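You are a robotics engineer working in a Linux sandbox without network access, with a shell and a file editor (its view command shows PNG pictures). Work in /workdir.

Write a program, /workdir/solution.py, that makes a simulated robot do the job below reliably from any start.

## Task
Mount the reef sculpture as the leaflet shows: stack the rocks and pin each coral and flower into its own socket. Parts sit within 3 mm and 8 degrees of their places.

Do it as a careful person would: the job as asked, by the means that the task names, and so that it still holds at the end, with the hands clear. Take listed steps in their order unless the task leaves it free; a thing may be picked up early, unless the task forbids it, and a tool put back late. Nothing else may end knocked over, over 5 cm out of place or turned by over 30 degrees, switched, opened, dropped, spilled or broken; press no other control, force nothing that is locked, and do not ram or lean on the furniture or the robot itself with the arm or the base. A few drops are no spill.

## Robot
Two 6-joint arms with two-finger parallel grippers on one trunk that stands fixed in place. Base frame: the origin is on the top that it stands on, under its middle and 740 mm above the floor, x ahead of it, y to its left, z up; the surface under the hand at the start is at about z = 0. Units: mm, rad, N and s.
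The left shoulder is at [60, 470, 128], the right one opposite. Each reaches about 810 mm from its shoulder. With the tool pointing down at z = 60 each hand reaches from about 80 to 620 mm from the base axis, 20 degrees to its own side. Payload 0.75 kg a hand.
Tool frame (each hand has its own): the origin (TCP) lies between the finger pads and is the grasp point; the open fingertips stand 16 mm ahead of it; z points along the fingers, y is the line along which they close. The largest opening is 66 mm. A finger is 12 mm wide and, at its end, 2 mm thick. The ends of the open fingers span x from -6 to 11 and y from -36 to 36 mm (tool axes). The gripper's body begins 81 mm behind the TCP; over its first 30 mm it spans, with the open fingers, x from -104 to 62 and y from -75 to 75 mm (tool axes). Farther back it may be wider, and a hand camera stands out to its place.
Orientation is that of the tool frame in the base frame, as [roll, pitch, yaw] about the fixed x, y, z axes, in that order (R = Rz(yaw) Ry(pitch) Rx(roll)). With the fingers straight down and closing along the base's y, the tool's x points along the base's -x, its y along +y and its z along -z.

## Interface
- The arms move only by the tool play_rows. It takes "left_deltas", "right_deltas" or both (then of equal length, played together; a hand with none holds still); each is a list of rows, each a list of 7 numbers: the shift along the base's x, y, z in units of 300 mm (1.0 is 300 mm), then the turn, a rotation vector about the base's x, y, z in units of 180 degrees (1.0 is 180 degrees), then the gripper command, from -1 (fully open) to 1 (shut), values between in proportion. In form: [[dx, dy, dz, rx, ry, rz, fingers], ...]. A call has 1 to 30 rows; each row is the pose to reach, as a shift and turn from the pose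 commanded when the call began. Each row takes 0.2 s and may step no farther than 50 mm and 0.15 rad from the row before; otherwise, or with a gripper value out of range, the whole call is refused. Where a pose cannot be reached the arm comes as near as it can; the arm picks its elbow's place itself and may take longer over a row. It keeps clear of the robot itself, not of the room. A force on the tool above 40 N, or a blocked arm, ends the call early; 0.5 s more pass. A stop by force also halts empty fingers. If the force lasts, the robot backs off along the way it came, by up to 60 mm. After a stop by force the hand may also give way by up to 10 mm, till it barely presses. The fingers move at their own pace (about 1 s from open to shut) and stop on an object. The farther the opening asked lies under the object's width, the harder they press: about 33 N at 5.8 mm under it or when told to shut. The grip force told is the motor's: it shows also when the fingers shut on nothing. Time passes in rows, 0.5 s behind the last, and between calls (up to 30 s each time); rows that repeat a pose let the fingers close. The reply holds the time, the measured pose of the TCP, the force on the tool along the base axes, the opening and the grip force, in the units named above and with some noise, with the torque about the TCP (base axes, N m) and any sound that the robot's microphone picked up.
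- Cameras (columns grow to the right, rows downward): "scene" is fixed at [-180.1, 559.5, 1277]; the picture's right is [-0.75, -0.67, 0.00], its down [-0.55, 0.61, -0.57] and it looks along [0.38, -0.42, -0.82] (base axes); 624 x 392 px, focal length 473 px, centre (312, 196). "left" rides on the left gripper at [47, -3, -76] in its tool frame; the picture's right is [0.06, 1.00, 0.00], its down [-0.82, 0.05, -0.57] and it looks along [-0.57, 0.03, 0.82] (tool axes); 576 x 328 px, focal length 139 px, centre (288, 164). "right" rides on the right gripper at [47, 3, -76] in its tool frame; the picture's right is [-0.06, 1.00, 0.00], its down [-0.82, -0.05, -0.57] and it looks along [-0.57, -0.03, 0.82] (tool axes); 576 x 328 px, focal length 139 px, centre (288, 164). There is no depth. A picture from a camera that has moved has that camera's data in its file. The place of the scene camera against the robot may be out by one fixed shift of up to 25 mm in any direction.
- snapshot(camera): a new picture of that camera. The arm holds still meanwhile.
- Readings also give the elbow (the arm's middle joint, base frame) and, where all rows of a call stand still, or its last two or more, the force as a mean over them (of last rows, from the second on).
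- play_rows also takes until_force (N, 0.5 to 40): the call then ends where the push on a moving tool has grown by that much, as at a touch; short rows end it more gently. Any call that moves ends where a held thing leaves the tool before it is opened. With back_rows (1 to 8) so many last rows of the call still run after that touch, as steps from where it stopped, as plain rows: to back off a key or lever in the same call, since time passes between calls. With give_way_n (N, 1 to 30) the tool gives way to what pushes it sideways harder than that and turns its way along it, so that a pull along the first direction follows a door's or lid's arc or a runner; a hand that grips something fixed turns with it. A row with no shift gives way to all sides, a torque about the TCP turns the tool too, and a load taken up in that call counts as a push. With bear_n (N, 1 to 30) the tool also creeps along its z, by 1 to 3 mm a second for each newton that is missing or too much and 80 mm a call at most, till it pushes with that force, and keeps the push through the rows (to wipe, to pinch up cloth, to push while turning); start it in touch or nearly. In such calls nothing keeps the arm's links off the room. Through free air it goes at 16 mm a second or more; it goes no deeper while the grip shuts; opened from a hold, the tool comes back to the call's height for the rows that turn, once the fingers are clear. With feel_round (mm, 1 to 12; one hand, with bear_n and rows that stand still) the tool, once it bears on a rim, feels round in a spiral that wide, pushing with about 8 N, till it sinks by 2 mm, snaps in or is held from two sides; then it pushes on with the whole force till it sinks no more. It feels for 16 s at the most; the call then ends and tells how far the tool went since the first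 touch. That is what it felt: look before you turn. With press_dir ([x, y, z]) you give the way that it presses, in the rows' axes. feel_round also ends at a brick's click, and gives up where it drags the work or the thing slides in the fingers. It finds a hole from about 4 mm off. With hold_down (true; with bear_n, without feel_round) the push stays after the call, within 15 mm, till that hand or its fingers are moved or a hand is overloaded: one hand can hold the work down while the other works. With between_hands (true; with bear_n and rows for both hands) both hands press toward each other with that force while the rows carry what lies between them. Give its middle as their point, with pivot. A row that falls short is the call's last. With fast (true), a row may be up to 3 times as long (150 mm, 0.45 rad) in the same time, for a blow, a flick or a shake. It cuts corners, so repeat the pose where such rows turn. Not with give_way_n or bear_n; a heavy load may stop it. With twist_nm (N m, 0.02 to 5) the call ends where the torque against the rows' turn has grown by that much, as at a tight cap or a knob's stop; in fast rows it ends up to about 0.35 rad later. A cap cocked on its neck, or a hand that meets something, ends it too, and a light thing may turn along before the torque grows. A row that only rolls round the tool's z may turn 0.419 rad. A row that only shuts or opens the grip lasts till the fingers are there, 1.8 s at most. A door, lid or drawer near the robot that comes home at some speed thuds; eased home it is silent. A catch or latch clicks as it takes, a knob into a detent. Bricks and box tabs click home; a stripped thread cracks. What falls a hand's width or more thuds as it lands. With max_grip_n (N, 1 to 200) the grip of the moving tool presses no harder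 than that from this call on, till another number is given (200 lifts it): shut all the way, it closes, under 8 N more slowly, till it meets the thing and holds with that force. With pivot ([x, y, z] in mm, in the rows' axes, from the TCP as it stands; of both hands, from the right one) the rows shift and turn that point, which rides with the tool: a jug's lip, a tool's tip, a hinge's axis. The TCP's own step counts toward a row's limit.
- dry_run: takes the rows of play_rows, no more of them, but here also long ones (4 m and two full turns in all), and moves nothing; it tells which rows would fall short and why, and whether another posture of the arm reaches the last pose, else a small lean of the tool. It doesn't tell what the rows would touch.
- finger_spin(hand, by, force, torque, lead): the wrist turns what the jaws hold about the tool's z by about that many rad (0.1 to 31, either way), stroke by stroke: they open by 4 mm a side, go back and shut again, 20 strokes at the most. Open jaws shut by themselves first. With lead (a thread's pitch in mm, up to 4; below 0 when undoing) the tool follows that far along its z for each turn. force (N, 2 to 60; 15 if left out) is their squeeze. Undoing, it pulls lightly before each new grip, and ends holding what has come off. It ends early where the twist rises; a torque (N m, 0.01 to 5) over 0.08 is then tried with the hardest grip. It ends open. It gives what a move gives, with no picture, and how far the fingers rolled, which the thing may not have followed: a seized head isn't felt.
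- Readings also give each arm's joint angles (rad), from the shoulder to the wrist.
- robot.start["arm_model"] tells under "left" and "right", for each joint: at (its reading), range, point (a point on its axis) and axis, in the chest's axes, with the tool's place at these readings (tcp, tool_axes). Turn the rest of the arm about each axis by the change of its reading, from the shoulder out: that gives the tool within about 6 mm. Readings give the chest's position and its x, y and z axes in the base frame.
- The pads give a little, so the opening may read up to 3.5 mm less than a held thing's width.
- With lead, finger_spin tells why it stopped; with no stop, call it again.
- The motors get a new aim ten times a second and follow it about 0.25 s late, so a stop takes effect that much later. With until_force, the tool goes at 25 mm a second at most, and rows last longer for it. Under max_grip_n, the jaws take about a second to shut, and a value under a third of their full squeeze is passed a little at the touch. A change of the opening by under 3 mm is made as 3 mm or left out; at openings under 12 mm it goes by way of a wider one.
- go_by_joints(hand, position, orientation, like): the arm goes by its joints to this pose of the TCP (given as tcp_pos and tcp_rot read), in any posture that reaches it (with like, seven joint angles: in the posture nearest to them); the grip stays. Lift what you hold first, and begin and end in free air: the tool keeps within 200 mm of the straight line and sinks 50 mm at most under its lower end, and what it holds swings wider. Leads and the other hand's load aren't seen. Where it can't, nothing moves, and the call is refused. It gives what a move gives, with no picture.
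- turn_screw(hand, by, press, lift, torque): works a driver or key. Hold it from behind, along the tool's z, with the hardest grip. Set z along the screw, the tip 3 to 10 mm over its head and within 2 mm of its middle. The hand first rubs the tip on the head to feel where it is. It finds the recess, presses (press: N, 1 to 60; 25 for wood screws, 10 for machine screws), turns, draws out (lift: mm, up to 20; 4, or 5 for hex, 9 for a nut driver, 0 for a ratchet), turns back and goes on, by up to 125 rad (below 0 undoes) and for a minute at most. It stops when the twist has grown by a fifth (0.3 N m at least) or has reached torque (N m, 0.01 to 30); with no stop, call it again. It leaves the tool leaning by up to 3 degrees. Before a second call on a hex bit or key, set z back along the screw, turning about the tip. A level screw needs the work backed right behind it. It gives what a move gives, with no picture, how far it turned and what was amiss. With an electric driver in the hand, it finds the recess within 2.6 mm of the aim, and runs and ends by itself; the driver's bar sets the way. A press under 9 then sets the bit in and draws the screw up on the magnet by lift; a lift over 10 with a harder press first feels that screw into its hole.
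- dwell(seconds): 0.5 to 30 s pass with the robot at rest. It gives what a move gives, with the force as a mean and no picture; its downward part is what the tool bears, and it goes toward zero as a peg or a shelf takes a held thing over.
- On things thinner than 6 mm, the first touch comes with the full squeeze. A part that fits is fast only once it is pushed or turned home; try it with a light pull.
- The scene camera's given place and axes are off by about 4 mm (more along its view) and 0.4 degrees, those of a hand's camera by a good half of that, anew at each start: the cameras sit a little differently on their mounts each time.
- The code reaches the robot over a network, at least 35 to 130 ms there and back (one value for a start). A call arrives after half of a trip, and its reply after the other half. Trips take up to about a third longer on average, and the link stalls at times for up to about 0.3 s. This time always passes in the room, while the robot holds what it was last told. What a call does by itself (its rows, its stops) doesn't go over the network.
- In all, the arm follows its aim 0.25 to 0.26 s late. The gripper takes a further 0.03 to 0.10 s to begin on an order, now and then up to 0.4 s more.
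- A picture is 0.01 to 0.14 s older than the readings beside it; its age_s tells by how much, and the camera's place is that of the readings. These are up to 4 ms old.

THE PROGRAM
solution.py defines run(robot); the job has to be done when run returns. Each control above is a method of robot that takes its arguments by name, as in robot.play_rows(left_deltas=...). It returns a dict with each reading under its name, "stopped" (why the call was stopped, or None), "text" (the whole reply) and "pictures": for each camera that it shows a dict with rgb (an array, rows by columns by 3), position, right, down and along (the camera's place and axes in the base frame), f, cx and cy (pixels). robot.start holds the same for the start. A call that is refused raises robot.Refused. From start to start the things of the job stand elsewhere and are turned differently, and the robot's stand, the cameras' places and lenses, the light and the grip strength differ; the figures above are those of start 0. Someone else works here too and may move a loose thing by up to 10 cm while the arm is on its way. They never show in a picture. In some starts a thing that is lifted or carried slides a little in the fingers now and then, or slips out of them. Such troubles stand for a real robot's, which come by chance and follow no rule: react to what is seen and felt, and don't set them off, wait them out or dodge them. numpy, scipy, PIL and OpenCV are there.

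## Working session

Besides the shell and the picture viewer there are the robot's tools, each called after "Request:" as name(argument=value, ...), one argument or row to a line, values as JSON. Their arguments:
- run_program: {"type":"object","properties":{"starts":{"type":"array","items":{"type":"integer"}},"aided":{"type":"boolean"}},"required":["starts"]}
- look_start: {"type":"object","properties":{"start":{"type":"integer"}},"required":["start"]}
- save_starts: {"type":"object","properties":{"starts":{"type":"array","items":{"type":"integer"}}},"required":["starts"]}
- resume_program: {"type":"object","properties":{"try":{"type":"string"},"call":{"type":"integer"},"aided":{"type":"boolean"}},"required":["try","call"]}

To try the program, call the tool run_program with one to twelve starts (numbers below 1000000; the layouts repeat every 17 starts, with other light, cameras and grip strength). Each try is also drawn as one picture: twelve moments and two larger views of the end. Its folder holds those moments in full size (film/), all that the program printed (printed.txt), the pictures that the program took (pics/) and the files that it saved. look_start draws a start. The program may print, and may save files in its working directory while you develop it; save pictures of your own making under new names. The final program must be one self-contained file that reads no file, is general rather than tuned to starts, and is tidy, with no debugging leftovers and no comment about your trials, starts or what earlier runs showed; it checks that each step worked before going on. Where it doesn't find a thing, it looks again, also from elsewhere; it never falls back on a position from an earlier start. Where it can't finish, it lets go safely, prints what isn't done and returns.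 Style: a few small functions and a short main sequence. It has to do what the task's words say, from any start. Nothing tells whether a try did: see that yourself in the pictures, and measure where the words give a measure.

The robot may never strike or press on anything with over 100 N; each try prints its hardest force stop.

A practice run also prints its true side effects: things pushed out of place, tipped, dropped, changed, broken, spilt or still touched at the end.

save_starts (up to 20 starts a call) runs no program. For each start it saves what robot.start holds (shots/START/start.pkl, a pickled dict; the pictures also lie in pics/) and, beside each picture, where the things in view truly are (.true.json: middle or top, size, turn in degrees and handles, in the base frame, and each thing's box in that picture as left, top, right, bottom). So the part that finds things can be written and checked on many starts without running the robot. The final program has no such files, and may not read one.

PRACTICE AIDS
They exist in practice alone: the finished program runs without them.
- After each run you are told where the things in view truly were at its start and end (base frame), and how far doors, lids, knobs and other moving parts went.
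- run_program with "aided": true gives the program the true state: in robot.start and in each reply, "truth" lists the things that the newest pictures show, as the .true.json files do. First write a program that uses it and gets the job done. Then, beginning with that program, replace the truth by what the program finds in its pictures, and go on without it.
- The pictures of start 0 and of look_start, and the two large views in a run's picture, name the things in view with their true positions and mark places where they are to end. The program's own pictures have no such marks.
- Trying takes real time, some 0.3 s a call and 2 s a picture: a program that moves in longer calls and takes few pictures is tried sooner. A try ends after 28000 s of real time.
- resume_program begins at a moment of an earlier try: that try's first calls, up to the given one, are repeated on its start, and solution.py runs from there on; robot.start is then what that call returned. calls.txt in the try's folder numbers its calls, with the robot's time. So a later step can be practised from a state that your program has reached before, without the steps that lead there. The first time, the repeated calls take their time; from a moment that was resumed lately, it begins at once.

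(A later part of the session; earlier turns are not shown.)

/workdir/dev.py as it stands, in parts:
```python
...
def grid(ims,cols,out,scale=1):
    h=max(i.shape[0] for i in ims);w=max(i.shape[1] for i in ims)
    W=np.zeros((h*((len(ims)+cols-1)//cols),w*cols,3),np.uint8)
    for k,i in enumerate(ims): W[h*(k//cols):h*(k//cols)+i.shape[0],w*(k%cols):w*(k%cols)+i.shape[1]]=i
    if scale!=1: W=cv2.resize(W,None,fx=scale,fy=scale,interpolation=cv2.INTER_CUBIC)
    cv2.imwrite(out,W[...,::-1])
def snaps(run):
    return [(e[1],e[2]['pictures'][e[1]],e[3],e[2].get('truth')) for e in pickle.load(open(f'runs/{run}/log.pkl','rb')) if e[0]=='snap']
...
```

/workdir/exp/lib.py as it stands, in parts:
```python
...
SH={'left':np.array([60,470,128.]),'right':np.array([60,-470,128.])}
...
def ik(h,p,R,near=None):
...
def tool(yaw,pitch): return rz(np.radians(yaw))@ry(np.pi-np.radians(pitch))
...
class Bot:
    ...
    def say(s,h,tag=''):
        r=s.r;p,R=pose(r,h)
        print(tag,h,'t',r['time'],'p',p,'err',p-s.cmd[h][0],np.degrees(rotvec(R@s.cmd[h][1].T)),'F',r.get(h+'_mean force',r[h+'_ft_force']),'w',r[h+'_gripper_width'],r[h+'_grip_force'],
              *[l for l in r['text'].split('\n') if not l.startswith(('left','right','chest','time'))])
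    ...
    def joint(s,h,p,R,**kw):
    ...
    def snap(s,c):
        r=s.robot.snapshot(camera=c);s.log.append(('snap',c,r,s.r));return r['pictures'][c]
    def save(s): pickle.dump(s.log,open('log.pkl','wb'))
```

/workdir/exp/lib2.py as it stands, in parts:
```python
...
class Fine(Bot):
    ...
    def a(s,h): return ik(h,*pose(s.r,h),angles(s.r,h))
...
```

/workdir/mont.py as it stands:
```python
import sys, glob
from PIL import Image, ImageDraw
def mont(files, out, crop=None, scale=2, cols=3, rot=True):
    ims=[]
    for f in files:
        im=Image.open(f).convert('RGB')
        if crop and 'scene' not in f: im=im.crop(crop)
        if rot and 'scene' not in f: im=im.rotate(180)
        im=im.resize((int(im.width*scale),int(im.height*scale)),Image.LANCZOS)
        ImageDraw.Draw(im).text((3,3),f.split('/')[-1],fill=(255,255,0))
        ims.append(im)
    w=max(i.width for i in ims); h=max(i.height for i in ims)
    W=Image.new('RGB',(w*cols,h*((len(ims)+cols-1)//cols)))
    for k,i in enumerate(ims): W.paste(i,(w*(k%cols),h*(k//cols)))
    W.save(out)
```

View /workdir/v/a.png

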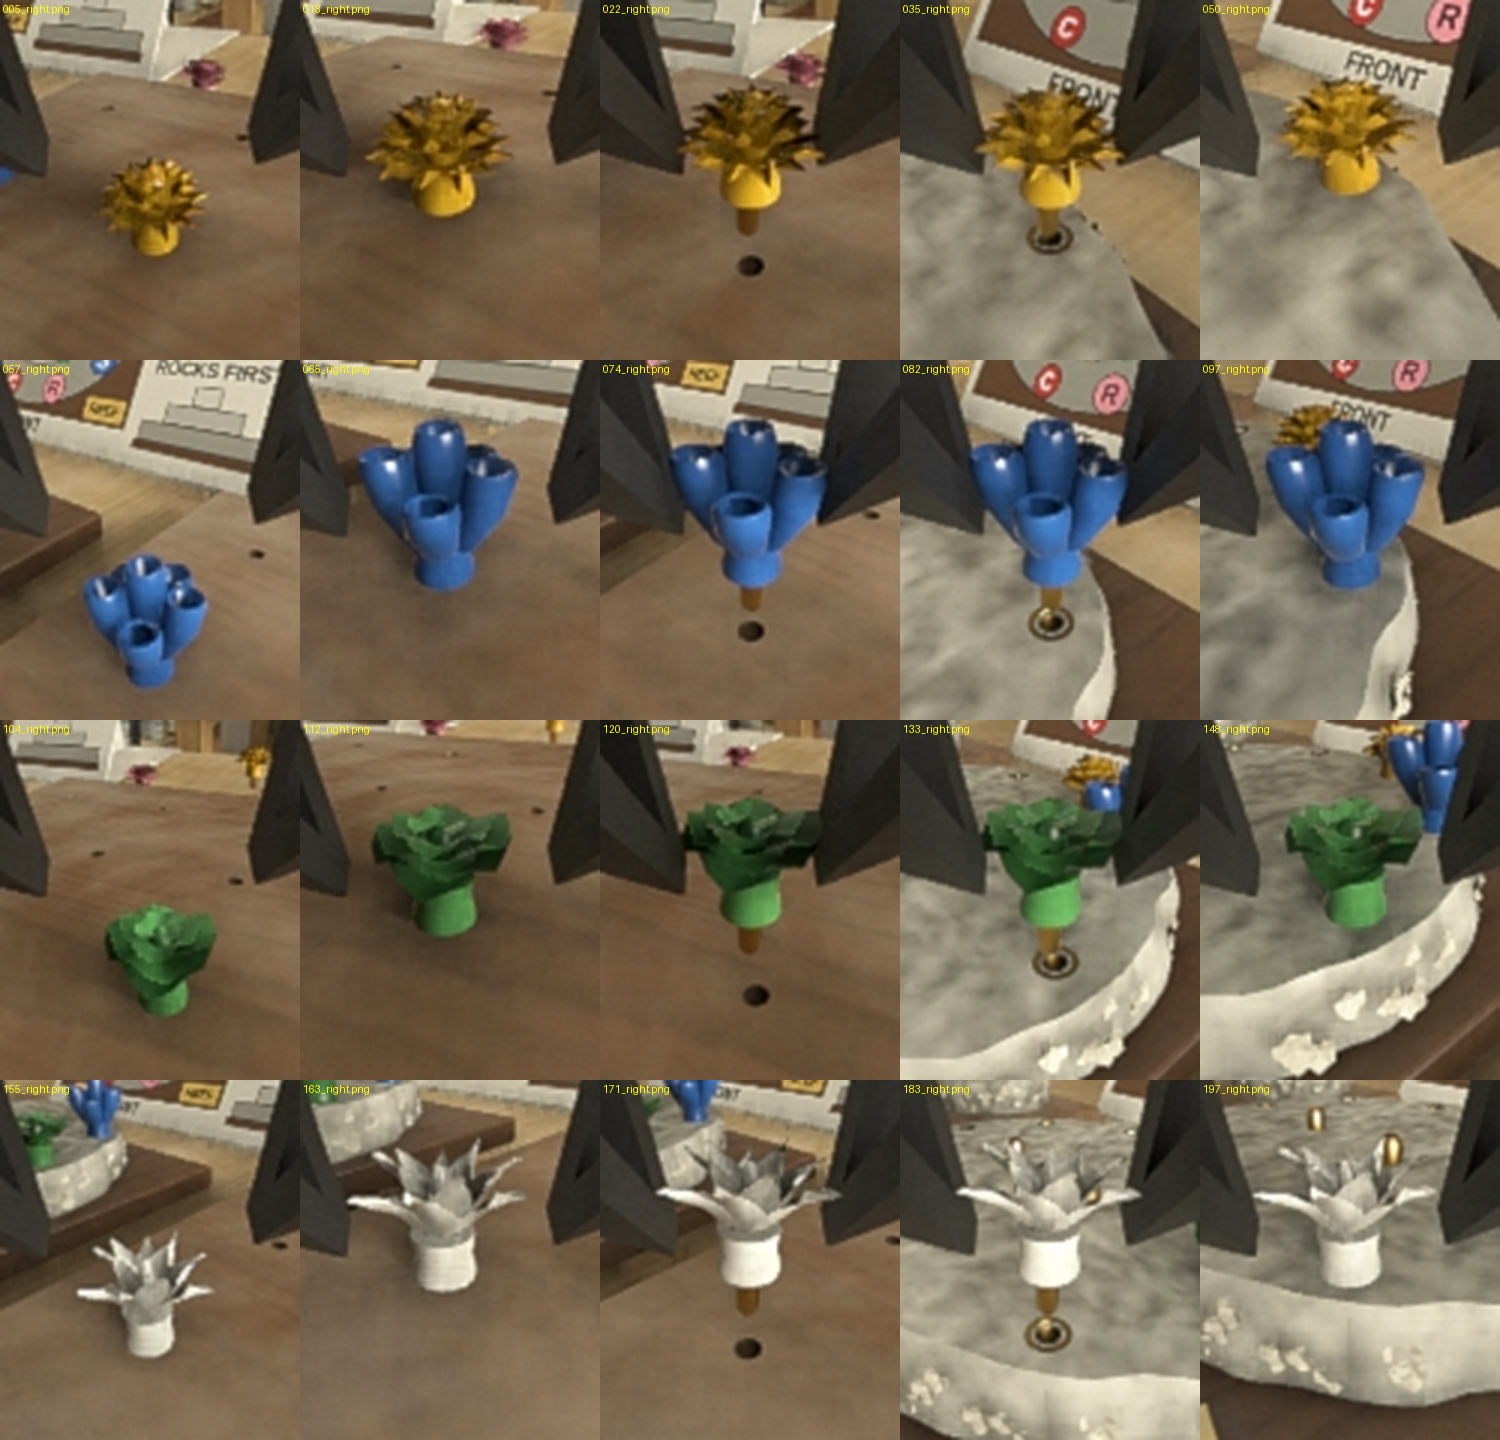

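```bash
cd /workdir; cat t3.py t5.py; cat exp/e3.py; python t5.py 2>&1 | tail -40
```

```text
from dev import *
from scipy.optimize import least_squares
D=[d for d in pickle.load(open('D.pkl','rb')) if d['n']>=30]
def mount(h):
    sg=-1 if h=='left' else 1
    return np.array([47,2.8*sg,-75.2]),np.array([[-.0596*sg,.9982,0],[-.8175,-.0488*sg,-.5738],[-.5728,-.0342*sg,.819]]).T
def joints(h,a):
    R1=rz(a[0]);e=SH[h]+R1@ry(a[1]+BEND)@[0,0,L1];R3=R1@ry(a[1]+a[2]);w=e+R3[:,2]*L2;R4=R3@rz(a[3]);R=R4@ry(a[4])@rz(a[5])
    return [SH[h],SH[h],e,w,w,w],[R1[:,2],R1[:,1],R1[:,1],R3[:,2],R4[:,1],R[:,2]],R
def grav(h,a):
    P,A,R=joints(h,a);e,w=P[2],P[3]
    M=[(1,0.8,(SH[h]+e)/2+(e-SH[h])*.2),(2,0.9,(e+w)/2),(5,0.8,w+R@[-15,0,85])]
    return np.array([sum(np.cross(c-P[j],[0,0,-9.81*m])@A[j] for k,m,c in M if k>=j) for j in range(6)])/1000
G={}
for d in D:
    h=d['h'];mp,mR=mount(h);c=cam(d['pic']);U,_,V=np.linalg.svd(c[1]);R=U@V@mR.T;p=c[0]-R@mp
    d['a']=ik(h,p,R,angles(d['r'],h));d['g']=grav(h,d['a'])
    G.setdefault((d['run'],h),[]).append(d)
def model(x,d,mode):
    h=d['h'];a=d['a']+x[:6]/57.3
    if mode>0: a=a+x[12:18]*d['g']/57.3
    p,R=fk(h,a);mp,mR=mount(h)
    return p+R@(mp+x[6:9]),R@expm(x[9:12]/57.3)@mR
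if __name__=='__main__':
  for key,L in G.items():
    for mode in (0,1):
        def f(x):
            o=[]
            for d in L:
                p,R=model(x,d,mode);B=np.r_[d['B'],43]
                o+=[*(p-(B+(d['c'][0]-B)*(1+x[18]/100)+[0,0,x[19]])),*(rotvec(R@d['c'][1].T)*57.3*3)]
            return np.r_[o,x[6:9]/2,x[9:12]/.3,x[12:18]/10,x[18:]/10]
        r=least_squares(f,np.zeros(20));e=r.fun[:6*len(L)].reshape(-1,6)/[1,1,1,3,3,3]
        print(key,len(L),mode,'off',r.x[:6],'mount',r.x[6:12],'sag',r.x[12:18],'s,z',r.x[18:],'\n    rms',e.std(0))
    if key==('003_start3','right'):
        for d,ee in zip(L,e): print(d['r']['time'],d['a'],ee,d['n'])
from t3 import *
def model2(x,d):
    h=d['h'];a=d['a'];a=a+(x[:6]+x[12:18]*d['g']+x[20:26]*(a-[0,.4,1.3,0,1,0])+x[32:38]*np.tanh(d['g']/0.05))/57.3
    R1=rz(a[0]);e=SH[h]+x[29:32]+R1@ry(a[1]+BEND)@[0,0,L1+x[26]]
    R3=R1@ry(a[1]+a[2]);w=e+R3[:,2]*(L2+x[27])
    R=R3@rz(a[3])@ry(a[4])@rz(a[5]);p=w+R[:,2]*(L3+x[28]);mp,mR=mount(h)
    return p+R@(mp+x[6:9]),R@expm(x[9:12]/57.3)@mR
for key,L in G.items():
  L=[d for d in L if d['r']['time'] not in (8.1,203.1)]
  print(key,len(L))
  for name,idx,sig in (('none',[],1),('gain',range(20,26),5),('len',range(26,29),10),('base',range(29,32),20),('sag',range(12,18),10),('lash',range(32,38),3),('all',range(12,38),3)):
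    S=np.full(38,1e-3);S[:6]=10;S[6:9]=1.5;S[9:12]=.3;S[list(idx)]=sig;S[18:20]=.3
    def f(x):
        o=[]
        for d in L:
            p,R=model2(x*S,d);B=np.r_[d['B'],43]
            o+=[*(p-(B+(d['c'][0]-B)*(1.027+x[18]*S[18]/100)+[0,0,x[19]*S[19]])),*(rotvec(R@d['c'][1].T)*57.3*4)]
        return np.r_[np.array(o)*2,x]
    r=least_squares(f,np.zeros(38));e=r.fun[:6*len(L)].reshape(-1,6)/[1,1,1,4,4,4]/2;x=r.x*S
    print('  ',name,'rms',e.std(0),'off',x[:6],'m',x[6:9],x[list(idx)] if name!='all' else '',x[18:20])
def run(robot):
    b=Bot(robot)
    b.line('left',[300,470,230],tool(0,0))
    h='right'
    for p in (np.array([330,-60,110.]),np.array([380,110,110.])):
        yaw=radial(h,p);R=tool(yaw,35);er=rz(np.radians(yaw))
        def say(tag):
            q,Q=pose(b.r,h);a=angles(b.r,h);c=ik(h,*b.cmd[h],a)
            print(tag,b.r['time'],'cmd',er.T@(b.cmd[h][0]-p),'meas',er.T@(q-p),np.degrees(er.T@rotvec(Q@R.T)),'dq',(a-c)*1000,'F',er.T@b.r.get(h+'_mean force',b.r[h+'_ft_force']))
        b.joint(h,p+[0,0,30],R);b.line(h,p,R,hold=0);say('arr')
        for k in range(3):
            b.r=robot.dwell(seconds=0.5);say('dwell')
        for k in range(3): print(b.snap(h)['position'])
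        for ax in range(3):
            for s in [1]*6+[-1]*9:
                b.by(h,er[:,ax]*2*s,hold=0);say('step%d'%ax)
            b.line(h,p)
        for k in range(3):
            b.line(h,p+np.random.default_rng(k).uniform(-1,1,3)*25+[0,0,15]);b.line(h,p,hold=0);say('arr')
            a=ik(h,p,R,np.zeros(6));A=np.array([.012,.025,.025,.02,.025,.02])
            b.play(h,[fk(h,a+A*f) for f in (1,1,-.8,-.8,.6,.6,-.45,-.45,.3,.3,0)],hold=0);say('dither')
        for k in range(6):
            q,Q=pose(b.r,h);b.line(h,b.cmd[h][0]+p-q,R@Q.T@b.cmd[h][1],hold=0);say('iter')
    b.save()
('003_start0', 'right') 34
   none rms [0.73 0.92 1.03 0.12 0.13 0.08] off [-1.03 -1.36  1.02  3.81 -0.89  0.96] m [0.98 1.05 2.1 ] [] [0.04 0.  ]
   gain rms [0.52 0.61 0.67 0.17 0.15 0.09] off [-1.49 -1.48  1.38  3.83 -1.06  0.92] m [0.34 1.18 1.64] [ 0.46 -0.46 -0.76 -0.02 -0.38  0.05] [-0.07  0.07]
   len rms [0.5  0.57 0.56 0.13 0.13 0.08] off [-0.97 -0.55  0.04  3.81 -0.83  1.03] m [-0.17  1.01  0.01] [-2.45 -3.16  0.54] [-0.64 -0.14]
   base rms [0.44 0.35 0.59 0.13 0.11 0.08] off [-1.31 -0.36 -0.07  3.81 -0.89  0.68] m [-0.1   0.64  1.3 ] [-5.52 -3.19  1.59] [ 0.21 -0.  ]
   sag rms [0.78 0.9  0.8  0.15 0.13 0.08] off [-1.03 -1.76  0.52  3.83 -0.82  0.94] m [0.96 0.95 2.12] [ 0.    0.04  0.14 -0.12 -0.47 -0.08] [0.09 0.16]
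   lash rms [0.73 0.92 1.03 0.13 0.12 0.08] off [-1.03 -1.25  0.95  3.81 -0.24  0.96] m [0.92 1.05 2.12] [ 0.   -0.11  0.09  0.02 -0.64 -0.02] [ 0.04 -0.01]
   all rms [0.43 0.34 0.53 0.09 0.1  0.08] off [-1.27  0.03  0.55  3.81 -2.12  0.66] m [-0.2   0.63 -0.  ]  [-0.23  0.01]
('003_start0', 'left') 27
   none rms [0.87 1.65 1.59 0.12 0.15 0.09] off [-0.21 -1.72  1.06 -2.52 -2.94 -1.21] m [5.21 2.22 2.12] [] [0.75 0.65]
   gain rms [0.72 1.41 0.54 0.16 0.16 0.13] off [ 1.45 -2.28  1.31 -2.47 -2.69 -1.2 ] m [4.56 1.51 3.29] [ 1.48  0.43 -0.37 -0.11 -0.51 -0.01] [1.75 0.57]
   len rms [0.49 1.05 0.29 0.11 0.13 0.09] off [-0.18 -0.08 -0.7  -2.53 -3.01 -1.25] m [ 1.22  0.45 -0.06] [-5.48 -5.19 -2.71] [-0.79  0.08]
   base rms [0.36 0.41 0.34 0.1  0.11 0.09] off [ 0.56 -0.02 -0.7  -2.51 -2.97 -0.53] m [ 1.89  1.51 -0.77] [-11.1    4.27   0.7 ] [ 0.42 -0.  ]
   sag rms [0.89 1.72 0.49 0.19 0.16 0.08] off [-0.21 -2.98  4.47 -2.49 -3.27 -1.23] m [5.67 2.2  2.36] [-0.    0.14 -0.88 -0.49  1.07  0.66] [0.87 0.76]
   lash rms [0.85 1.56 1.58 0.14 0.15 0.07] off [-0.21 -1.57  0.89 -2.57 -4.01 -1.19] m [6.05 2.21 2.03] [-0.   -0.14  0.08 -0.23  0.88 -0.67] [0.76 0.79]
   all rms [0.32 0.39 0.28 0.1  0.07 0.07] off [ 0.99 -0.76 -0.17 -2.56 -1.28 -0.57] m [ 2.09  1.46 -0.44]  [0.08 0.01]
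('003_start3', 'right') 27
   none rms [0.53 0.43 0.74 0.14 0.13 0.05] off [ 1.04  0.13  0.32 -2.05 -0.85 -2.09] m [ 0.56  0.43 -2.23] [] [-0.05 -0.07]
   gain rms [0.49 0.46 0.57 0.13 0.14 0.05] off [ 1.13  0.05  0.35 -2.08 -0.94 -2.07] m [ 0.8   0.44 -2.04] [-0.08  0.18 -0.1   0.23 -0.1   0.05] [-0.08  0.05]
   len rms [0.53 0.41 0.62 0.13 0.13 0.05] off [ 1.03  0.37  0.06 -2.06 -0.85 -2.1 ] m [ 0.32  0.54 -0.06] [ 0.18 -1.28 -2.47] [-0.1   0.01]
   base rms [0.49 0.34 0.61 0.11 0.07 0.05] off [ 0.62  0.54 -0.04 -2.1  -0.92 -2.45] m [ 0.53 -0.12 -2.09] [-5.04  0.56  1.89] [ 0.06 -0.  ]
   sag rms [0.47 0.47 0.57 0.12 0.14 0.05] off [ 1.06 -0.49  0.53 -2.09 -1.02 -2.05] m [ 1.03  0.38 -1.83] [ 0.    0.06 -0.06 -0.51  0.37 -3.95] [0.06 0.1 ]
   lash rms [0.51 0.43 0.74 0.14 0.13 0.05] off [ 1.05  0.12  0.28 -2.04 -1.23 -2.07] m [ 0.81  0.42 -2.29] [ 0.    0.01  0.03 -0.07  0.31 -0.64] [-0.04 -0.04]
   all rms [0.43 0.31 0.55 0.1  0.08 0.06] off [ 0.71  0.08 -0.11 -2.13 -1.4  -2.38] m [ 0.61 -0.25 -0.5 ]  [-0.01 -0.  ]
('003_start3', 'left') 35
   none rms [0.87 0.35 0.35 0.07 0.11 0.05] off [-1.64  0.33 -0.34  3.93 -0.7   5.72] m [-2.82  0.32  0.19] [] [-0.01 -0.22]
   gain rms [0.52 0.45 0.31 0.08 0.12 0.07] off [-2.35  0.55 -0.66  3.88 -0.68  5.76] m [-2.    0.27  0.18] [-0.69  0.27  0.29 -0.2   0.18 -0.2 ] [-0.24 -0.19]
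   len rms [0.57 0.43 0.27 0.07 0.12 0.05] off [-1.7  -0.1   0.21  3.92 -0.78  5.67] m [-1.31  0.17  0.05] [3.97 0.87 2.38] [ 0.55 -0.01]
   base rms [0.24 0.19 0.23 0.04 0.09 0.04] off [-1.18  0.02  0.02  3.99 -0.85  6.15] m [-1.81  1.78  1.15] [-3.9  -4.27  1.03] [ 0.1 -0. ]
   sag rms [0.84 0.38 0.26 0.07 0.12 0.05] off [-1.64  0.45  0.46  3.93 -0.72  5.74] m [-2.79  0.29 -0.06] [ 0.   -0.01 -0.21  0.09  0.11  6.87] [ 0.08 -0.25]
   lash rms [0.88 0.35 0.34 0.07 0.11 0.05] off [-1.65  0.31 -0.34  3.92 -0.75  5.76] m [-2.69  0.36  0.2 ] [ 0.    0.03 -0.03 -0.02  0.04  0.78] [-0.01 -0.15]
   all rms [0.23 0.16 0.21 0.05 0.07 0.04] off [-1.34  0.22  0.91  4.01 -1.12  6.09] m [-1.37  1.56  0.37]  [ 0.03 -0.01]
```

```bash
cd /workdir; python -c "
from mont import *
import pickle,numpy as np
from dev import *
ims=[pickle.load(open(f'shots/{s}/start.pkl','rb'))['pictures']['scene']['rgb'] for s in (1,2,5,7,9,12,14,15,16)]
grid(ims,3,'v/a.png',0.9)
"; ls -la --time-style=full-iso runs/003_start0 runs/003_start3 | grep -v pics
```

```text
runs/003_start0:
total 67300
drwxr-xr-x 4 agent agent     4096 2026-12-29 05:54:55.761697177 +0000 .
drwxr-xr-x 7 agent agent     4096 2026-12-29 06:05:23.713668976 +0000 ..
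-rw-r--r-- 1 agent agent     4768 1970-01-01 00:00:00.000000000 +0000 calls.txt
drwxr-xr-x 2 agent agent     4096 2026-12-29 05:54:55.733697178 +0000 film
-rw-r--r-- 1 agent agent  1915944 1970-01-01 00:00:00.000000000 +0000 film.png
-rw-r--r-- 1 agent agent 66939321 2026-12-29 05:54:44.433697686 +0000 log.pkl
-rw-r--r-- 1 agent agent    12813 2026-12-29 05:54:40.925697843 +0000 printed.txt
-rw-r--r-- 1 agent agent     5315 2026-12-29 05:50:08.521710617 +0000 solution.py

runs/003_start3:
total 67128
drwxr-xr-x 4 agent agent     4096 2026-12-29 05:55:08.429696608 +0000 .
drwxr-xr-x 7 agent agent     4096 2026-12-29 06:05:23.713668976 +0000 ..
-rw-r--r-- 1 agent agent     4772 1970-01-01 00:00:00.000000000 +0000 calls.txt
drwxr-xr-x 2 agent agent     4096 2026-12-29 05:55:08.413696609 +0000 film
-rw-r--r-- 1 agent agent  1738301 1970-01-01 00:00:00.000000000 +0000 film.png
-rw-r--r-- 1 agent agent 66939519 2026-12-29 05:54:56.233697156 +0000 log.pkl
-rw-r--r-- 1 agent agent    12778 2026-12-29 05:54:52.973697302 +0000 printed.txt
-rw-r--r-- 1 agent agent     5315 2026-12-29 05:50:08.220778902 +0000 solution.py
```

View /workdir/v/a.png

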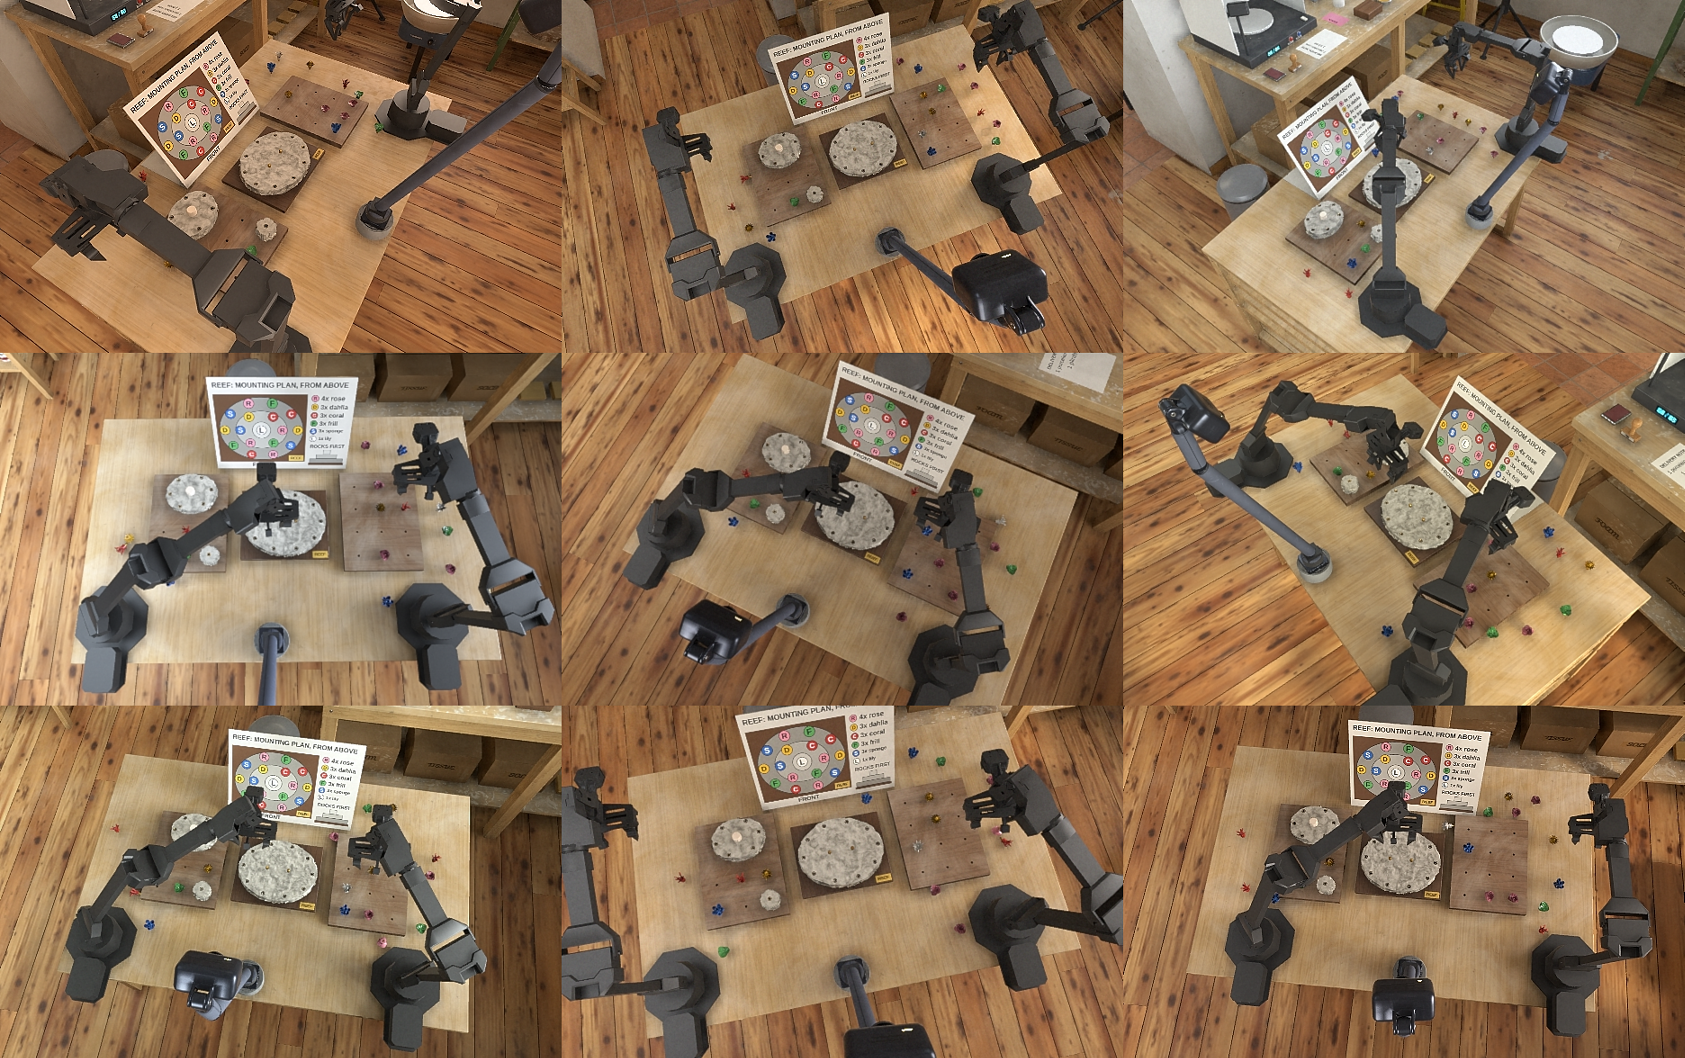

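```bash
cd /workdir; df -h . | tail -1; python -c "
from dev import *
S=snaps('003_start3')
out=[]
for h in ('right','left'):
    A=np.stack([p['rgb'] for c,p,r,t in S if c==h]).astype(np.float32)
    print(A.shape)
    out+=[A[5].astype(np.uint8),np.clip(np.percentile(A,85,axis=0),0,255).astype(np.uint8)]
grid(out,2,'v/a.png',1.5)
"
```

```text
/dev/vda        252G  1.8G   80G   3% /
(56, 328, 576, 3)
(56, 328, 576, 3)
```

View /workdir/v/a.png

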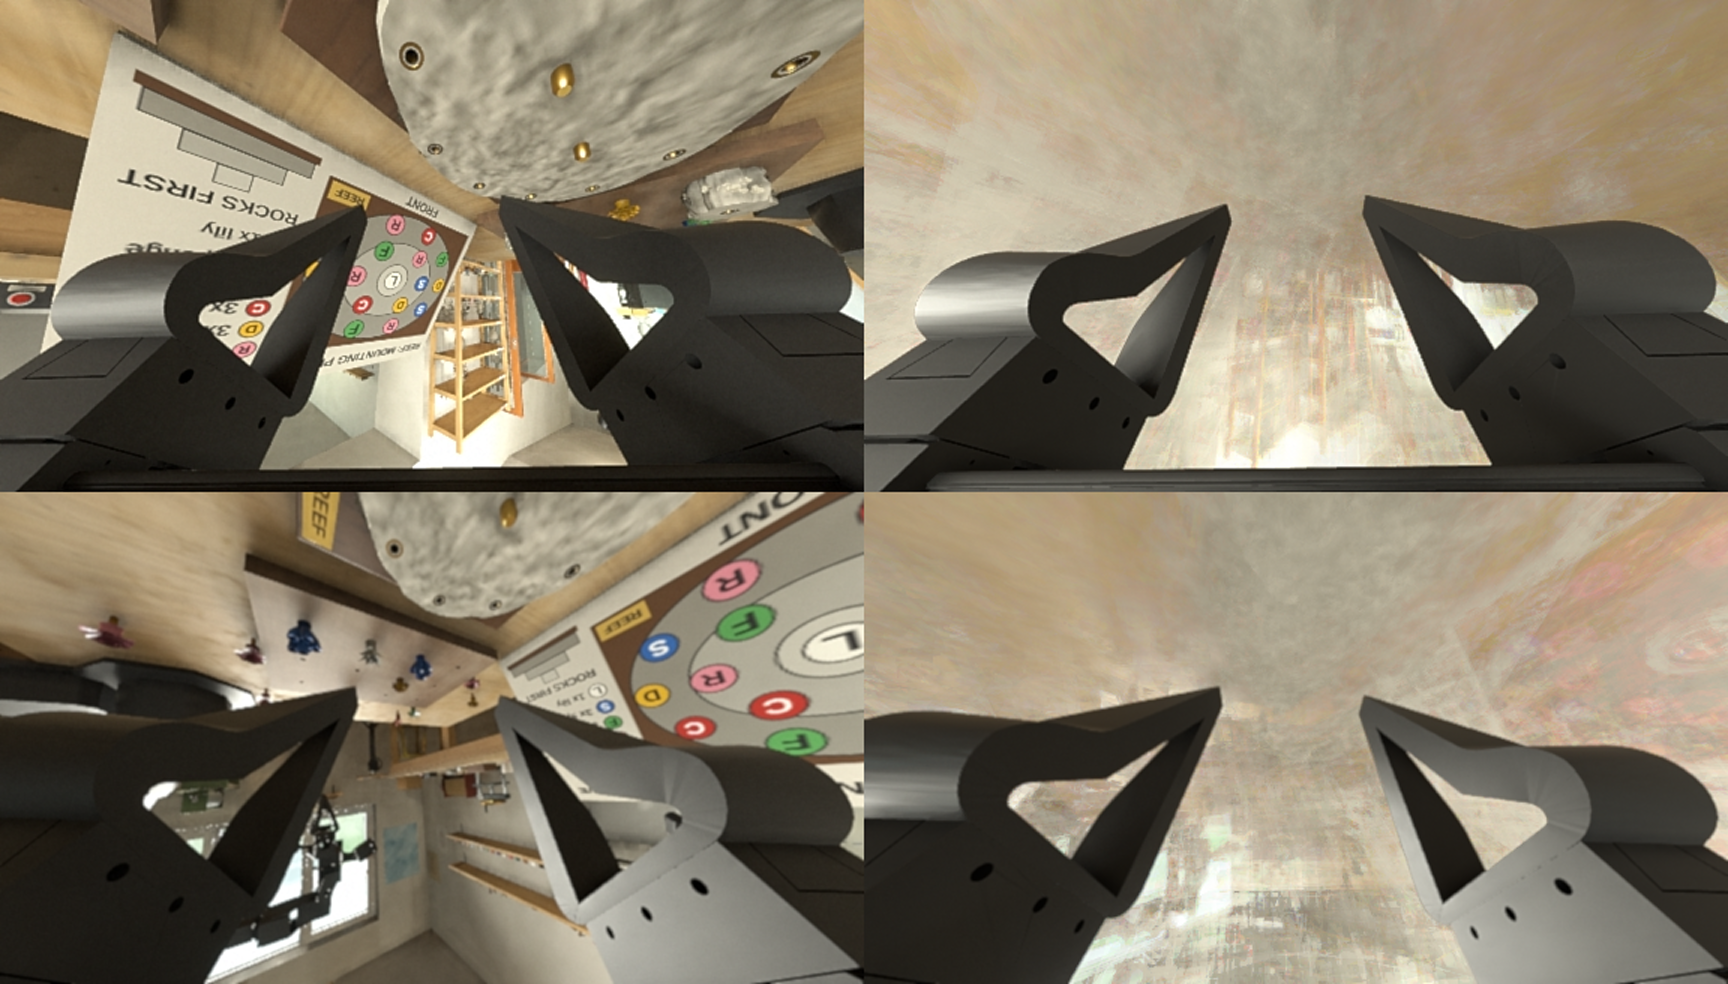

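```bash
mkdir -p /workdir/src /workdir/old; cd /workdir; mv t?.py D.pkl ref.npy old/; cat > exp/e6.py <<'EOF'
class Log:
    def __init__(s,robot): s.r=robot;s.start=robot.start;s.Refused=robot.Refused;s.L=[('start',{},robot.start)]
    def __getattr__(s,n):
        def f(**kw):
            r=getattr(s.r,n)(**kw);s.L.append((n,kw,r));return r
        return f
# x, |y|, z, yaw towards the middle, pitch
VIEWS=[(400,470,230,0,0),(470,430,220,-10,28),(420,400,210,-70,15),(300,420,200,60,-15),(270,330,190,130,0),(230,260,190,40,-25),
 (330,270,170,-20,5),(420,250,180,85,0),(430,230,200,20,30),(340,120,170,70,20),(300,60,170,10,12),(280,0,190,20,40),(380,40,180,100,15),(250,130,150,50,0)]
def run(robot):
    import sys;sys.stdout=open("out.txt","w",buffering=1)
    robot=Log(robot);b=Bot(robot)
    for h in SH:
        p,R=b.cmd[h]
        b.r=robot.go_by_joints(hand=h,position=[float(v) for v in p],orientation=[float(v) for v in Rot.from_matrix(R).as_euler('xyz')]);b.say(h,'gbj')
    for h,s in (('left',1),('right',-1)):
        b.joint(h,[300,s*470,260],tool(0,0),say=True)
    b.snap('scene')
    for h,s in (('left',1),('right',-1)):
        for x,y,z,yaw,pitch in VIEWS:
            b.joint(h,[x,s*y,z],tool(-s*yaw,pitch),say=True);b.snap(h)
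        b.joint(h,[300,s*470,260],tool(0,0),say=True)
    b.snap('scene')
    b.save()
EOF
cat exp/lib.py exp/e6.py > solution.py; python -c "
from solution import *
for x,y,z,yaw,pitch in VIEWS: print(ik('right',np.array([x,-y,z]),tool(yaw,pitch)))
"
```

```text
[ 0.   -0.06  1.64  0.    1.57  0.  ]
[ 0.18 -0.11  1.81 -0.19  0.99  0.42]
[ 0.33  0.01  1.64 -0.26  1.49  1.58]
[ 0.34 -0.24  1.95 -0.17  1.64 -0.7 ]
[ 0.59 -0.34  2.05  0.    1.43 -1.68]
[ 0.84 -0.    1.76  0.06  1.81  0.15]
[ 0.68 -0.09  1.87 -0.08  1.31  1.05]
[ 0.55  0.22  1.45  0.    1.48 -0.93]
[ 0.64 -0.03  1.79 -0.19  0.88  0.37]
[ 0.84  0.11  1.68  0.15  1.04 -0.44]
[ 1.11  0.32  1.35 -0.17  1.35  0.96]
[ 1.34  0.29  1.47 -0.66  1.06  1.23]
[ 0.86  0.53  0.99  0.2   1.46 -0.9 ]
[ 1.06  0.13  1.67 -0.    1.34  0.19]
```

```bash
cd /workdir; sed -i 's/(250,130,150,50,0)\]/(250,130,150,50,0),(380,150,170,110,35),(400,330,170,-45,35)]/' exp/e6.py; cat exp/lib.py exp/e6.py > solution.py; python -c "
from solution import *
for x,y,z,yaw,pitch in VIEWS[-2:]: print(ik('right',np.array([x,-y,z]),tool(yaw,pitch)))
"
```

```text
[ 0.53  0.23  1.59  0.63  1.26 -1.56]
[ 0.71 -0.01  1.91 -0.64  1.26  1.7 ]
```

Request:
run_program(
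  starts=[0,2,7,9,14,15],
  aided=true,
)

```text
start 0: the program ran to its end; ended at 103 s after 72 calls; force stops 0; side effects: none; picture: runs/006_start0/film.png
truly, at the start (base frame, mm): reef base middle [350.0, -40.0, 27.0], turned -90.0 degrees; middle rock middle [445.0, 250.0, 46.0], turned -84.0 degrees; peak rock middle [245.0, 185.0, 39.0], turned -90.0 degrees; pinned rose middle [245.0, -415.0, 24.0], turned -121.0 degrees; pinned tube sponge middle [245.0, 335.0, 32.0], turned 51.0 degrees; pinned dahlia middle [584.0, -311.0, 19.0], turned 13.0 degrees; pinned branch coral middle [325.0, 260.0, 27.0], turned -43.0 degrees; pinned lettuce coral middle [470.0, -415.0, 27.0], turned -58.0 degrees; pinned rose middle [320.0, -340.0, 24.0], turned -27.0 degrees; pinned tube sponge middle [395.0, -265.0, 32.0], turned 67.0 degrees; pinned dahlia middle [316.0, 485.0, 16.0], turned 0.0 degrees; pinned lettuce coral middle [159.0, 337.0, 20.0], turned 156.0 degrees; pinned branch coral middle [661.0, -406.0, 20.0], turned 110.0 degrees; pinned lettuce coral middle [220.0, -475.0, 20.0], turned 76.0 degrees; pinned rose middle [185.0, -333.0, 17.0], turned 77.0 degrees; pinned branch coral middle [427.0, 451.0, 20.0], turned -103.0 degrees
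truly, at the end (base frame, mm): reef base middle [350.0, -40.0, 27.0], turned -90.0 degrees; middle rock middle [445.0, 250.0, 46.0], turned -84.0 degrees; peak rock middle [245.0, 185.0, 39.0], turned -90.0 degrees; pinned rose middle [245.0, -415.0, 24.0], turned -121.0 degrees; pinned tube sponge middle [245.0, 335.0, 32.0], turned 51.0 degrees; pinned dahlia middle [584.0, -311.0, 19.0], turned 13.0 degrees; pinned branch coral middle [325.0, 260.0, 27.0], turned -43.0 degrees; pinned lettuce coral middle [470.0, -415.0, 27.0], turned -58.0 degrees; pinned rose middle [320.0, -340.0, 24.0], turned -27.0 degrees; pinned tube sponge middle [395.0, -265.0, 32.0], turned 67.0 degrees; pinned dahlia middle [316.0, 485.0, 16.0], turned 0.0 degrees; pinned lettuce coral middle [159.0, 337.0, 20.0], turned 156.0 degrees; pinned branch coral middle [661.0, -406.0, 20.0], turned 110.0 degrees; pinned lettuce coral middle [220.0, -475.0, 20.0], turned 76.0 degrees; pinned rose middle [185.0, -333.0, 17.0], turned 77.0 degrees; pinned branch coral middle [427.0, 451.0, 20.0], turned -103.0 degrees

start 2: the program ran to its end; ended at 99 s after 72 calls; force stops 0; side effects: none; picture: runs/006_start2/film.png
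truly, at the start (base frame, mm): reef base middle [350.0, -40.0, 27.0], turned -90.0 degrees; middle rock middle [445.0, 250.0, 46.0], turned -84.0 degrees; peak rock middle [245.0, 185.0, 39.0], turned -90.0 degrees; pinned rose middle [264.0, -552.0, 17.0], turned 178.0 degrees; pinned tube sponge middle [157.0, 372.0, 25.0], turned -156.0 degrees; pinned dahlia middle [395.0, -340.0, 26.0], turned 114.0 degrees; pinned branch coral middle [305.0, 472.0, 20.0], turned -121.0 degrees; pinned lettuce coral middle [470.0, -415.0, 27.0], turned -58.0 degrees; pinned rose middle [536.0, -542.0, 17.0], turned -75.0 degrees; pinned tube sponge middle [585.0, -369.0, 25.0], turned 126.0 degrees; pinned dahlia middle [215.0, 436.0, 19.0], turned 109.0 degrees; pinned lettuce coral middle [245.0, 260.0, 27.0], turned 98.0 degrees; pinned branch coral middle [328.0, -515.0, 20.0], turned 94.0 degrees; pinned lettuce coral middle [201.0, -512.0, 20.0], turned 136.0 degrees; pinned rose middle [440.0, -548.0, 17.0], turned -142.0 degrees; pinned branch coral middle [398.0, 400.0, 10.0], turned 171.0 degrees
truly, at the end (base frame, mm): reef base middle [350.0, -40.0, 27.0], turned -90.0 degrees; middle rock middle [445.0, 250.0, 46.0], turned -84.0 degrees; peak rock middle [245.0, 185.0, 39.0], turned -90.0 degrees; pinned rose middle [264.0, -552.0, 17.0], turned 178.0 degrees; pinned tube sponge middle [157.0, 372.0, 25.0], turned -156.0 degrees; pinned dahlia middle [395.0, -340.0, 26.0], turned 114.0 degrees; pinned branch coral middle [305.0, 472.0, 20.0], turned -121.0 degrees; pinned lettuce coral middle [470.0, -415.0, 27.0], turned -58.0 degrees; pinned rose middle [536.0, -542.0, 17.0], turned -75.0 degrees; pinned tube sponge middle [585.0, -369.0, 25.0], turned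 126.0 degrees; pinned dahlia middle [215.0, 436.0, 19.0], turned 109.0 degrees; pinned lettuce coral middle [245.0, 260.0, 27.0], turned 98.0 degrees; pinned branch coral middle [328.0, -515.0, 20.0], turned 94.0 degrees; pinned lettuce coral middle [201.0, -512.0, 20.0], turned 136.0 degrees; pinned rose middle [440.0, -548.0, 17.0], turned -142.0 degrees; pinned branch coral middle [398.0, 400.0, 10.0], turned 171.0 degrees

start 7: the program ran to its end; ended at 107 s after 72 calls; force stops 0; side effects: none; picture: runs/006_start7/film.png
truly, at the start (base frame, mm): reef base middle [350.0, -40.0, 27.0], turned -90.0 degrees; middle rock middle [445.0, 250.0, 46.0], turned -84.0 degrees; peak rock middle [245.0, 185.0, 39.0], turned -90.0 degrees; pinned rose middle [201.0, -536.0, 17.0], turned 56.0 degrees; pinned tube sponge middle [171.0, 302.0, 25.0], turned 102.0 degrees; pinned dahlia middle [395.0, -340.0, 26.0], turned 114.0 degrees; pinned branch coral middle [325.0, 260.0, 27.0], turned -43.0 degrees; pinned lettuce coral middle [470.0, -415.0, 27.0], turned -58.0 degrees; pinned rose middle [616.0, -312.0, 17.0], turned -21.0 degrees; pinned tube sponge middle [591.0, -425.0, 25.0], turned -48.0 degrees; pinned dahlia middle [309.0, 444.0, 19.0], turned 9.0 degrees; pinned lettuce coral middle [245.0, 260.0, 27.0], turned 98.0 degrees; pinned branch coral middle [395.0, -415.0, 27.0], turned 161.0 degrees; pinned lettuce coral middle [319.0, -540.0, 20.0], turned 111.0 degrees; pinned rose middle [245.0, -340.0, 24.0], turned -168.0 degrees; pinned branch coral middle [280.0, 460.0, 10.0], turned 39.0 degrees
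truly, at the end (base frame, mm): reef base middle [350.0, -40.0, 27.0], turned -90.0 degrees; middle rock middle [445.0, 250.0, 46.0], turned -84.0 degrees; peak rock middle [245.0, 185.0, 39.0], turned -90.0 degrees; pinned rose middle [201.0, -536.0, 17.0], turned 56.0 degrees; pinned tube sponge middle [171.0, 302.0, 25.0], turned 102.0 degrees; pinned dahlia middle [395.0, -340.0, 26.0], turned 114.0 degrees; pinned branch coral middle [325.0, 260.0, 27.0], turned -43.0 degrees; pinned lettuce coral middle [470.0, -415.0, 27.0], turned -58.0 degrees; pinned rose middle [616.0, -312.0, 17.0], turned -21.0 degrees; pinned tube sponge middle [591.0, -425.0, 25.0], turned -48.0 degrees; pinned dahlia middle [309.0, 444.0, 19.0], turned 9.0 degrees; pinned lettuce coral middle [245.0, 260.0, 27.0], turned 98.0 degrees; pinned branch coral middle [395.0, -415.0, 27.0], turned 161.0 degrees; pinned lettuce coral middle [319.0, -540.0, 20.0], turned 111.0 degrees; pinned rose middle [245.0, -340.0, 24.0], turned -168.0 degrees; pinned branch coral middle [280.0, 460.0, 10.0], turned 39.0 degrees

start 9: the program ran to its end; ended at 109 s after 72 calls; force stops 0; side effects: none; picture: runs/006_start9/film.png
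truly, at the start (base frame, mm): reef base middle [350.0, -40.0, 27.0], turned -90.0 degrees; middle rock middle [445.0, 250.0, 46.0], turned -84.0 degrees; peak rock middle [245.0, 185.0, 39.0], turned -90.0 degrees; pinned rose middle [245.0, -415.0, 24.0], turned -121.0 degrees; pinned tube sponge middle [165.0, 292.0, 25.0], turned 11.0 degrees; pinned dahlia middle [610.0, -293.0, 19.0], turned 51.0 degrees; pinned branch coral middle [325.0, 260.0, 27.0], turned -43.0 degrees; pinned lettuce coral middle [586.0, -362.0, 20.0], turned 13.0 degrees; pinned rose middle [320.0, -340.0, 24.0], turned -27.0 degrees; pinned tube sponge middle [395.0, -265.0, 32.0], turned 67.0 degrees; pinned dahlia middle [252.0, 493.0, 12.0], turned 84.0 degrees; pinned lettuce coral middle [245.0, 260.0, 27.0], turned 98.0 degrees; pinned branch coral middle [502.0, -179.0, 20.0], turned -103.0 degrees; pinned lettuce coral middle [397.0, -545.0, 20.0], turned -100.0 degrees; pinned rose middle [123.0, -301.0, 17.0], turned 132.0 degrees; pinned branch coral middle [325.0, 335.0, 27.0], turned -90.0 degrees
truly, at the end (base frame, mm): reef base middle [350.0, -40.0, 27.0], turned -90.0 degrees; middle rock middle [445.0, 250.0, 46.0], turned -84.0 degrees; peak rock middle [245.0, 185.0, 39.0], turned -90.0 degrees; pinned rose middle [245.0, -415.0, 24.0], turned -121.0 degrees; pinned tube sponge middle [165.0, 292.0, 25.0], turned 11.0 degrees; pinned dahlia middle [610.0, -293.0, 19.0], turned 51.0 degrees; pinned branch coral middle [325.0, 260.0, 27.0], turned -43.0 degrees; pinned lettuce coral middle [586.0, -362.0, 20.0], turned 13.0 degrees; pinned rose middle [320.0, -340.0, 24.0], turned -27.0 degrees; pinned tube sponge middle [395.0, -265.0, 32.0], turned 67.0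 degrees; pinned dahlia middle [252.0, 493.0, 12.0], turned 84.0 degrees; pinned lettuce coral middle [245.0, 260.0, 27.0], turned 98.0 degrees; pinned branch coral middle [502.0, -179.0, 20.0], turned -103.0 degrees; pinned lettuce coral middle [397.0, -545.0, 20.0], turned -100.0 degrees; pinned rose middle [123.0, -301.0, 17.0], turned 132.0 degrees; pinned branch coral middle [325.0, 335.0, 27.0], turned -90.0 degrees

start 14: the program ran to its end; ended at 102 s after 72 calls; force stops 0; side effects: none; picture: runs/006_start14/film.png
truly, at the start (base frame, mm): reef base middle [350.0, -40.0, 27.0], turned -90.0 degrees; middle rock middle [445.0, 250.0, 46.0], turned -84.0 degrees; peak rock middle [245.0, 185.0, 39.0], turned -90.0 degrees; pinned rose middle [170.0, -392.0, 17.0], turned -25.0 degrees; pinned tube sponge middle [114.0, 322.0, 25.0], turned -171.0 degrees; pinned dahlia middle [395.0, -340.0, 26.0], turned 114.0 degrees; pinned branch coral middle [219.0, 400.0, 10.0], turned 56.0 degrees; pinned lettuce coral middle [621.0, -307.0, 20.0], turned -89.0 degrees; pinned rose middle [502.0, -206.0, 17.0], turned 92.0 degrees; pinned tube sponge middle [540.0, -408.0, 11.0], turned 75.0 degrees; pinned dahlia middle [325.0, 185.0, 26.0], turned 4.0 degrees; pinned lettuce coral middle [245.0, 260.0, 27.0], turned 98.0 degrees; pinned branch coral middle [469.0, -540.0, 20.0], turned -167.0 degrees; pinned lettuce coral middle [226.0, -504.0, 20.0], turned 1.0 degrees; pinned rose middle [245.0, -340.0, 24.0], turned -168.0 degrees; pinned branch coral middle [426.0, 519.0, 20.0], turned 126.0 degrees
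truly, at the end (base frame, mm): reef base middle [350.0, -40.0, 27.0], turned -90.0 degrees; middle rock middle [445.0, 250.0, 46.0], turned -84.0 degrees; peak rock middle [245.0, 185.0, 39.0], turned -90.0 degrees; pinned rose middle [170.0, -392.0, 17.0], turned -25.0 degrees; pinned tube sponge middle [114.0, 322.0, 25.0], turned -171.0 degrees; pinned dahlia middle [395.0, -340.0, 26.0], turned 114.0 degrees; pinned branch coral middle [219.0, 400.0, 10.0], turned 56.0 degrees; pinned lettuce coral middle [621.0, -307.0, 20.0], turned -89.0 degrees; pinned rose middle [502.0, -206.0, 17.0], turned 92.0 degrees; pinned tube sponge middle [540.0, -408.0, 11.0], turned 75.0 degrees; pinned dahlia middle [325.0, 185.0, 26.0], turned 4.0 degrees; pinned lettuce coral middle [245.0, 260.0, 27.0], turned 98.0 degrees; pinned branch coral middle [469.0, -540.0, 20.0], turned -167.0 degrees; pinned lettuce coral middle [226.0, -504.0, 20.0], turned 1.0 degrees; pinned rose middle [245.0, -340.0, 24.0], turned -168.0 degrees; pinned branch coral middle [426.0, 519.0, 20.0], turned 126.0 degrees

start 15: the program ran to its end; ended at 102 s after 72 calls; force stops 0; side effects: none; picture: runs/006_start15/film.png
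truly, at the start (base frame, mm): reef base middle [350.0, -40.0, 27.0], turned -90.0 degrees; middle rock middle [445.0, 250.0, 46.0], turned -84.0 degrees; peak rock middle [245.0, 185.0, 39.0], turned -90.0 degrees; pinned rose middle [331.0, -522.0, 17.0], turned 67.0 degrees; pinned tube sponge middle [245.0, 335.0, 32.0], turned 51.0 degrees; pinned dahlia middle [395.0, -340.0, 26.0], turned 114.0 degrees; pinned branch coral middle [325.0, 260.0, 27.0], turned -43.0 degrees; pinned lettuce coral middle [547.0, -539.0, 20.0], turned -174.0 degrees; pinned rose middle [61.0, -326.0, 17.0], turned 84.0 degrees; pinned tube sponge middle [626.0, -326.0, 25.0], turned -24.0 degrees; pinned dahlia middle [325.0, 185.0, 26.0], turned 4.0 degrees; pinned lettuce coral middle [128.0, 338.0, 20.0], turned 97.0 degrees; pinned branch coral middle [292.0, -534.0, 10.0], turned -104.0 degrees; pinned lettuce coral middle [582.0, -407.0, 20.0], turned -124.0 degrees; pinned rose middle [184.0, -285.0, 17.0], turned 149.0 degrees; pinned branch coral middle [362.0, 433.0, 20.0], turned -14.0 degrees
truly, at the end (base frame, mm): reef base middle [350.0, -40.0, 27.0], turned -90.0 degrees; middle rock middle [445.0, 250.0, 46.0], turned -84.0 degrees; peak rock middle [245.0, 185.0, 39.0], turned -90.0 degrees; pinned rose middle [331.0, -522.0, 17.0], turned 67.0 degrees; pinned tube sponge middle [245.0, 335.0, 32.0], turned 51.0 degrees; pinned dahlia middle [395.0, -340.0, 26.0], turned 114.0 degrees; pinned branch coral middle [325.0, 260.0, 27.0], turned -43.0 degrees; pinned lettuce coral middle [547.0, -539.0, 20.0], turned -174.0 degrees; pinned rose middle [61.0, -326.0, 17.0], turned 84.0 degrees; pinned tube sponge middle [626.0, -326.0, 25.0], turned -24.0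 degrees; pinned dahlia middle [325.0, 185.0, 26.0], turned 4.0 degrees; pinned lettuce coral middle [128.0, 338.0, 20.0], turned 97.0 degrees; pinned branch coral middle [292.0, -534.0, 10.0], turned -104.0 degrees; pinned lettuce coral middle [582.0, -407.0, 20.0], turned -124.0 degrees; pinned rose middle [184.0, -285.0, 17.0], turned 149.0 degrees; pinned branch coral middle [362.0, 433.0, 20.0], turned -14.0 degrees
```

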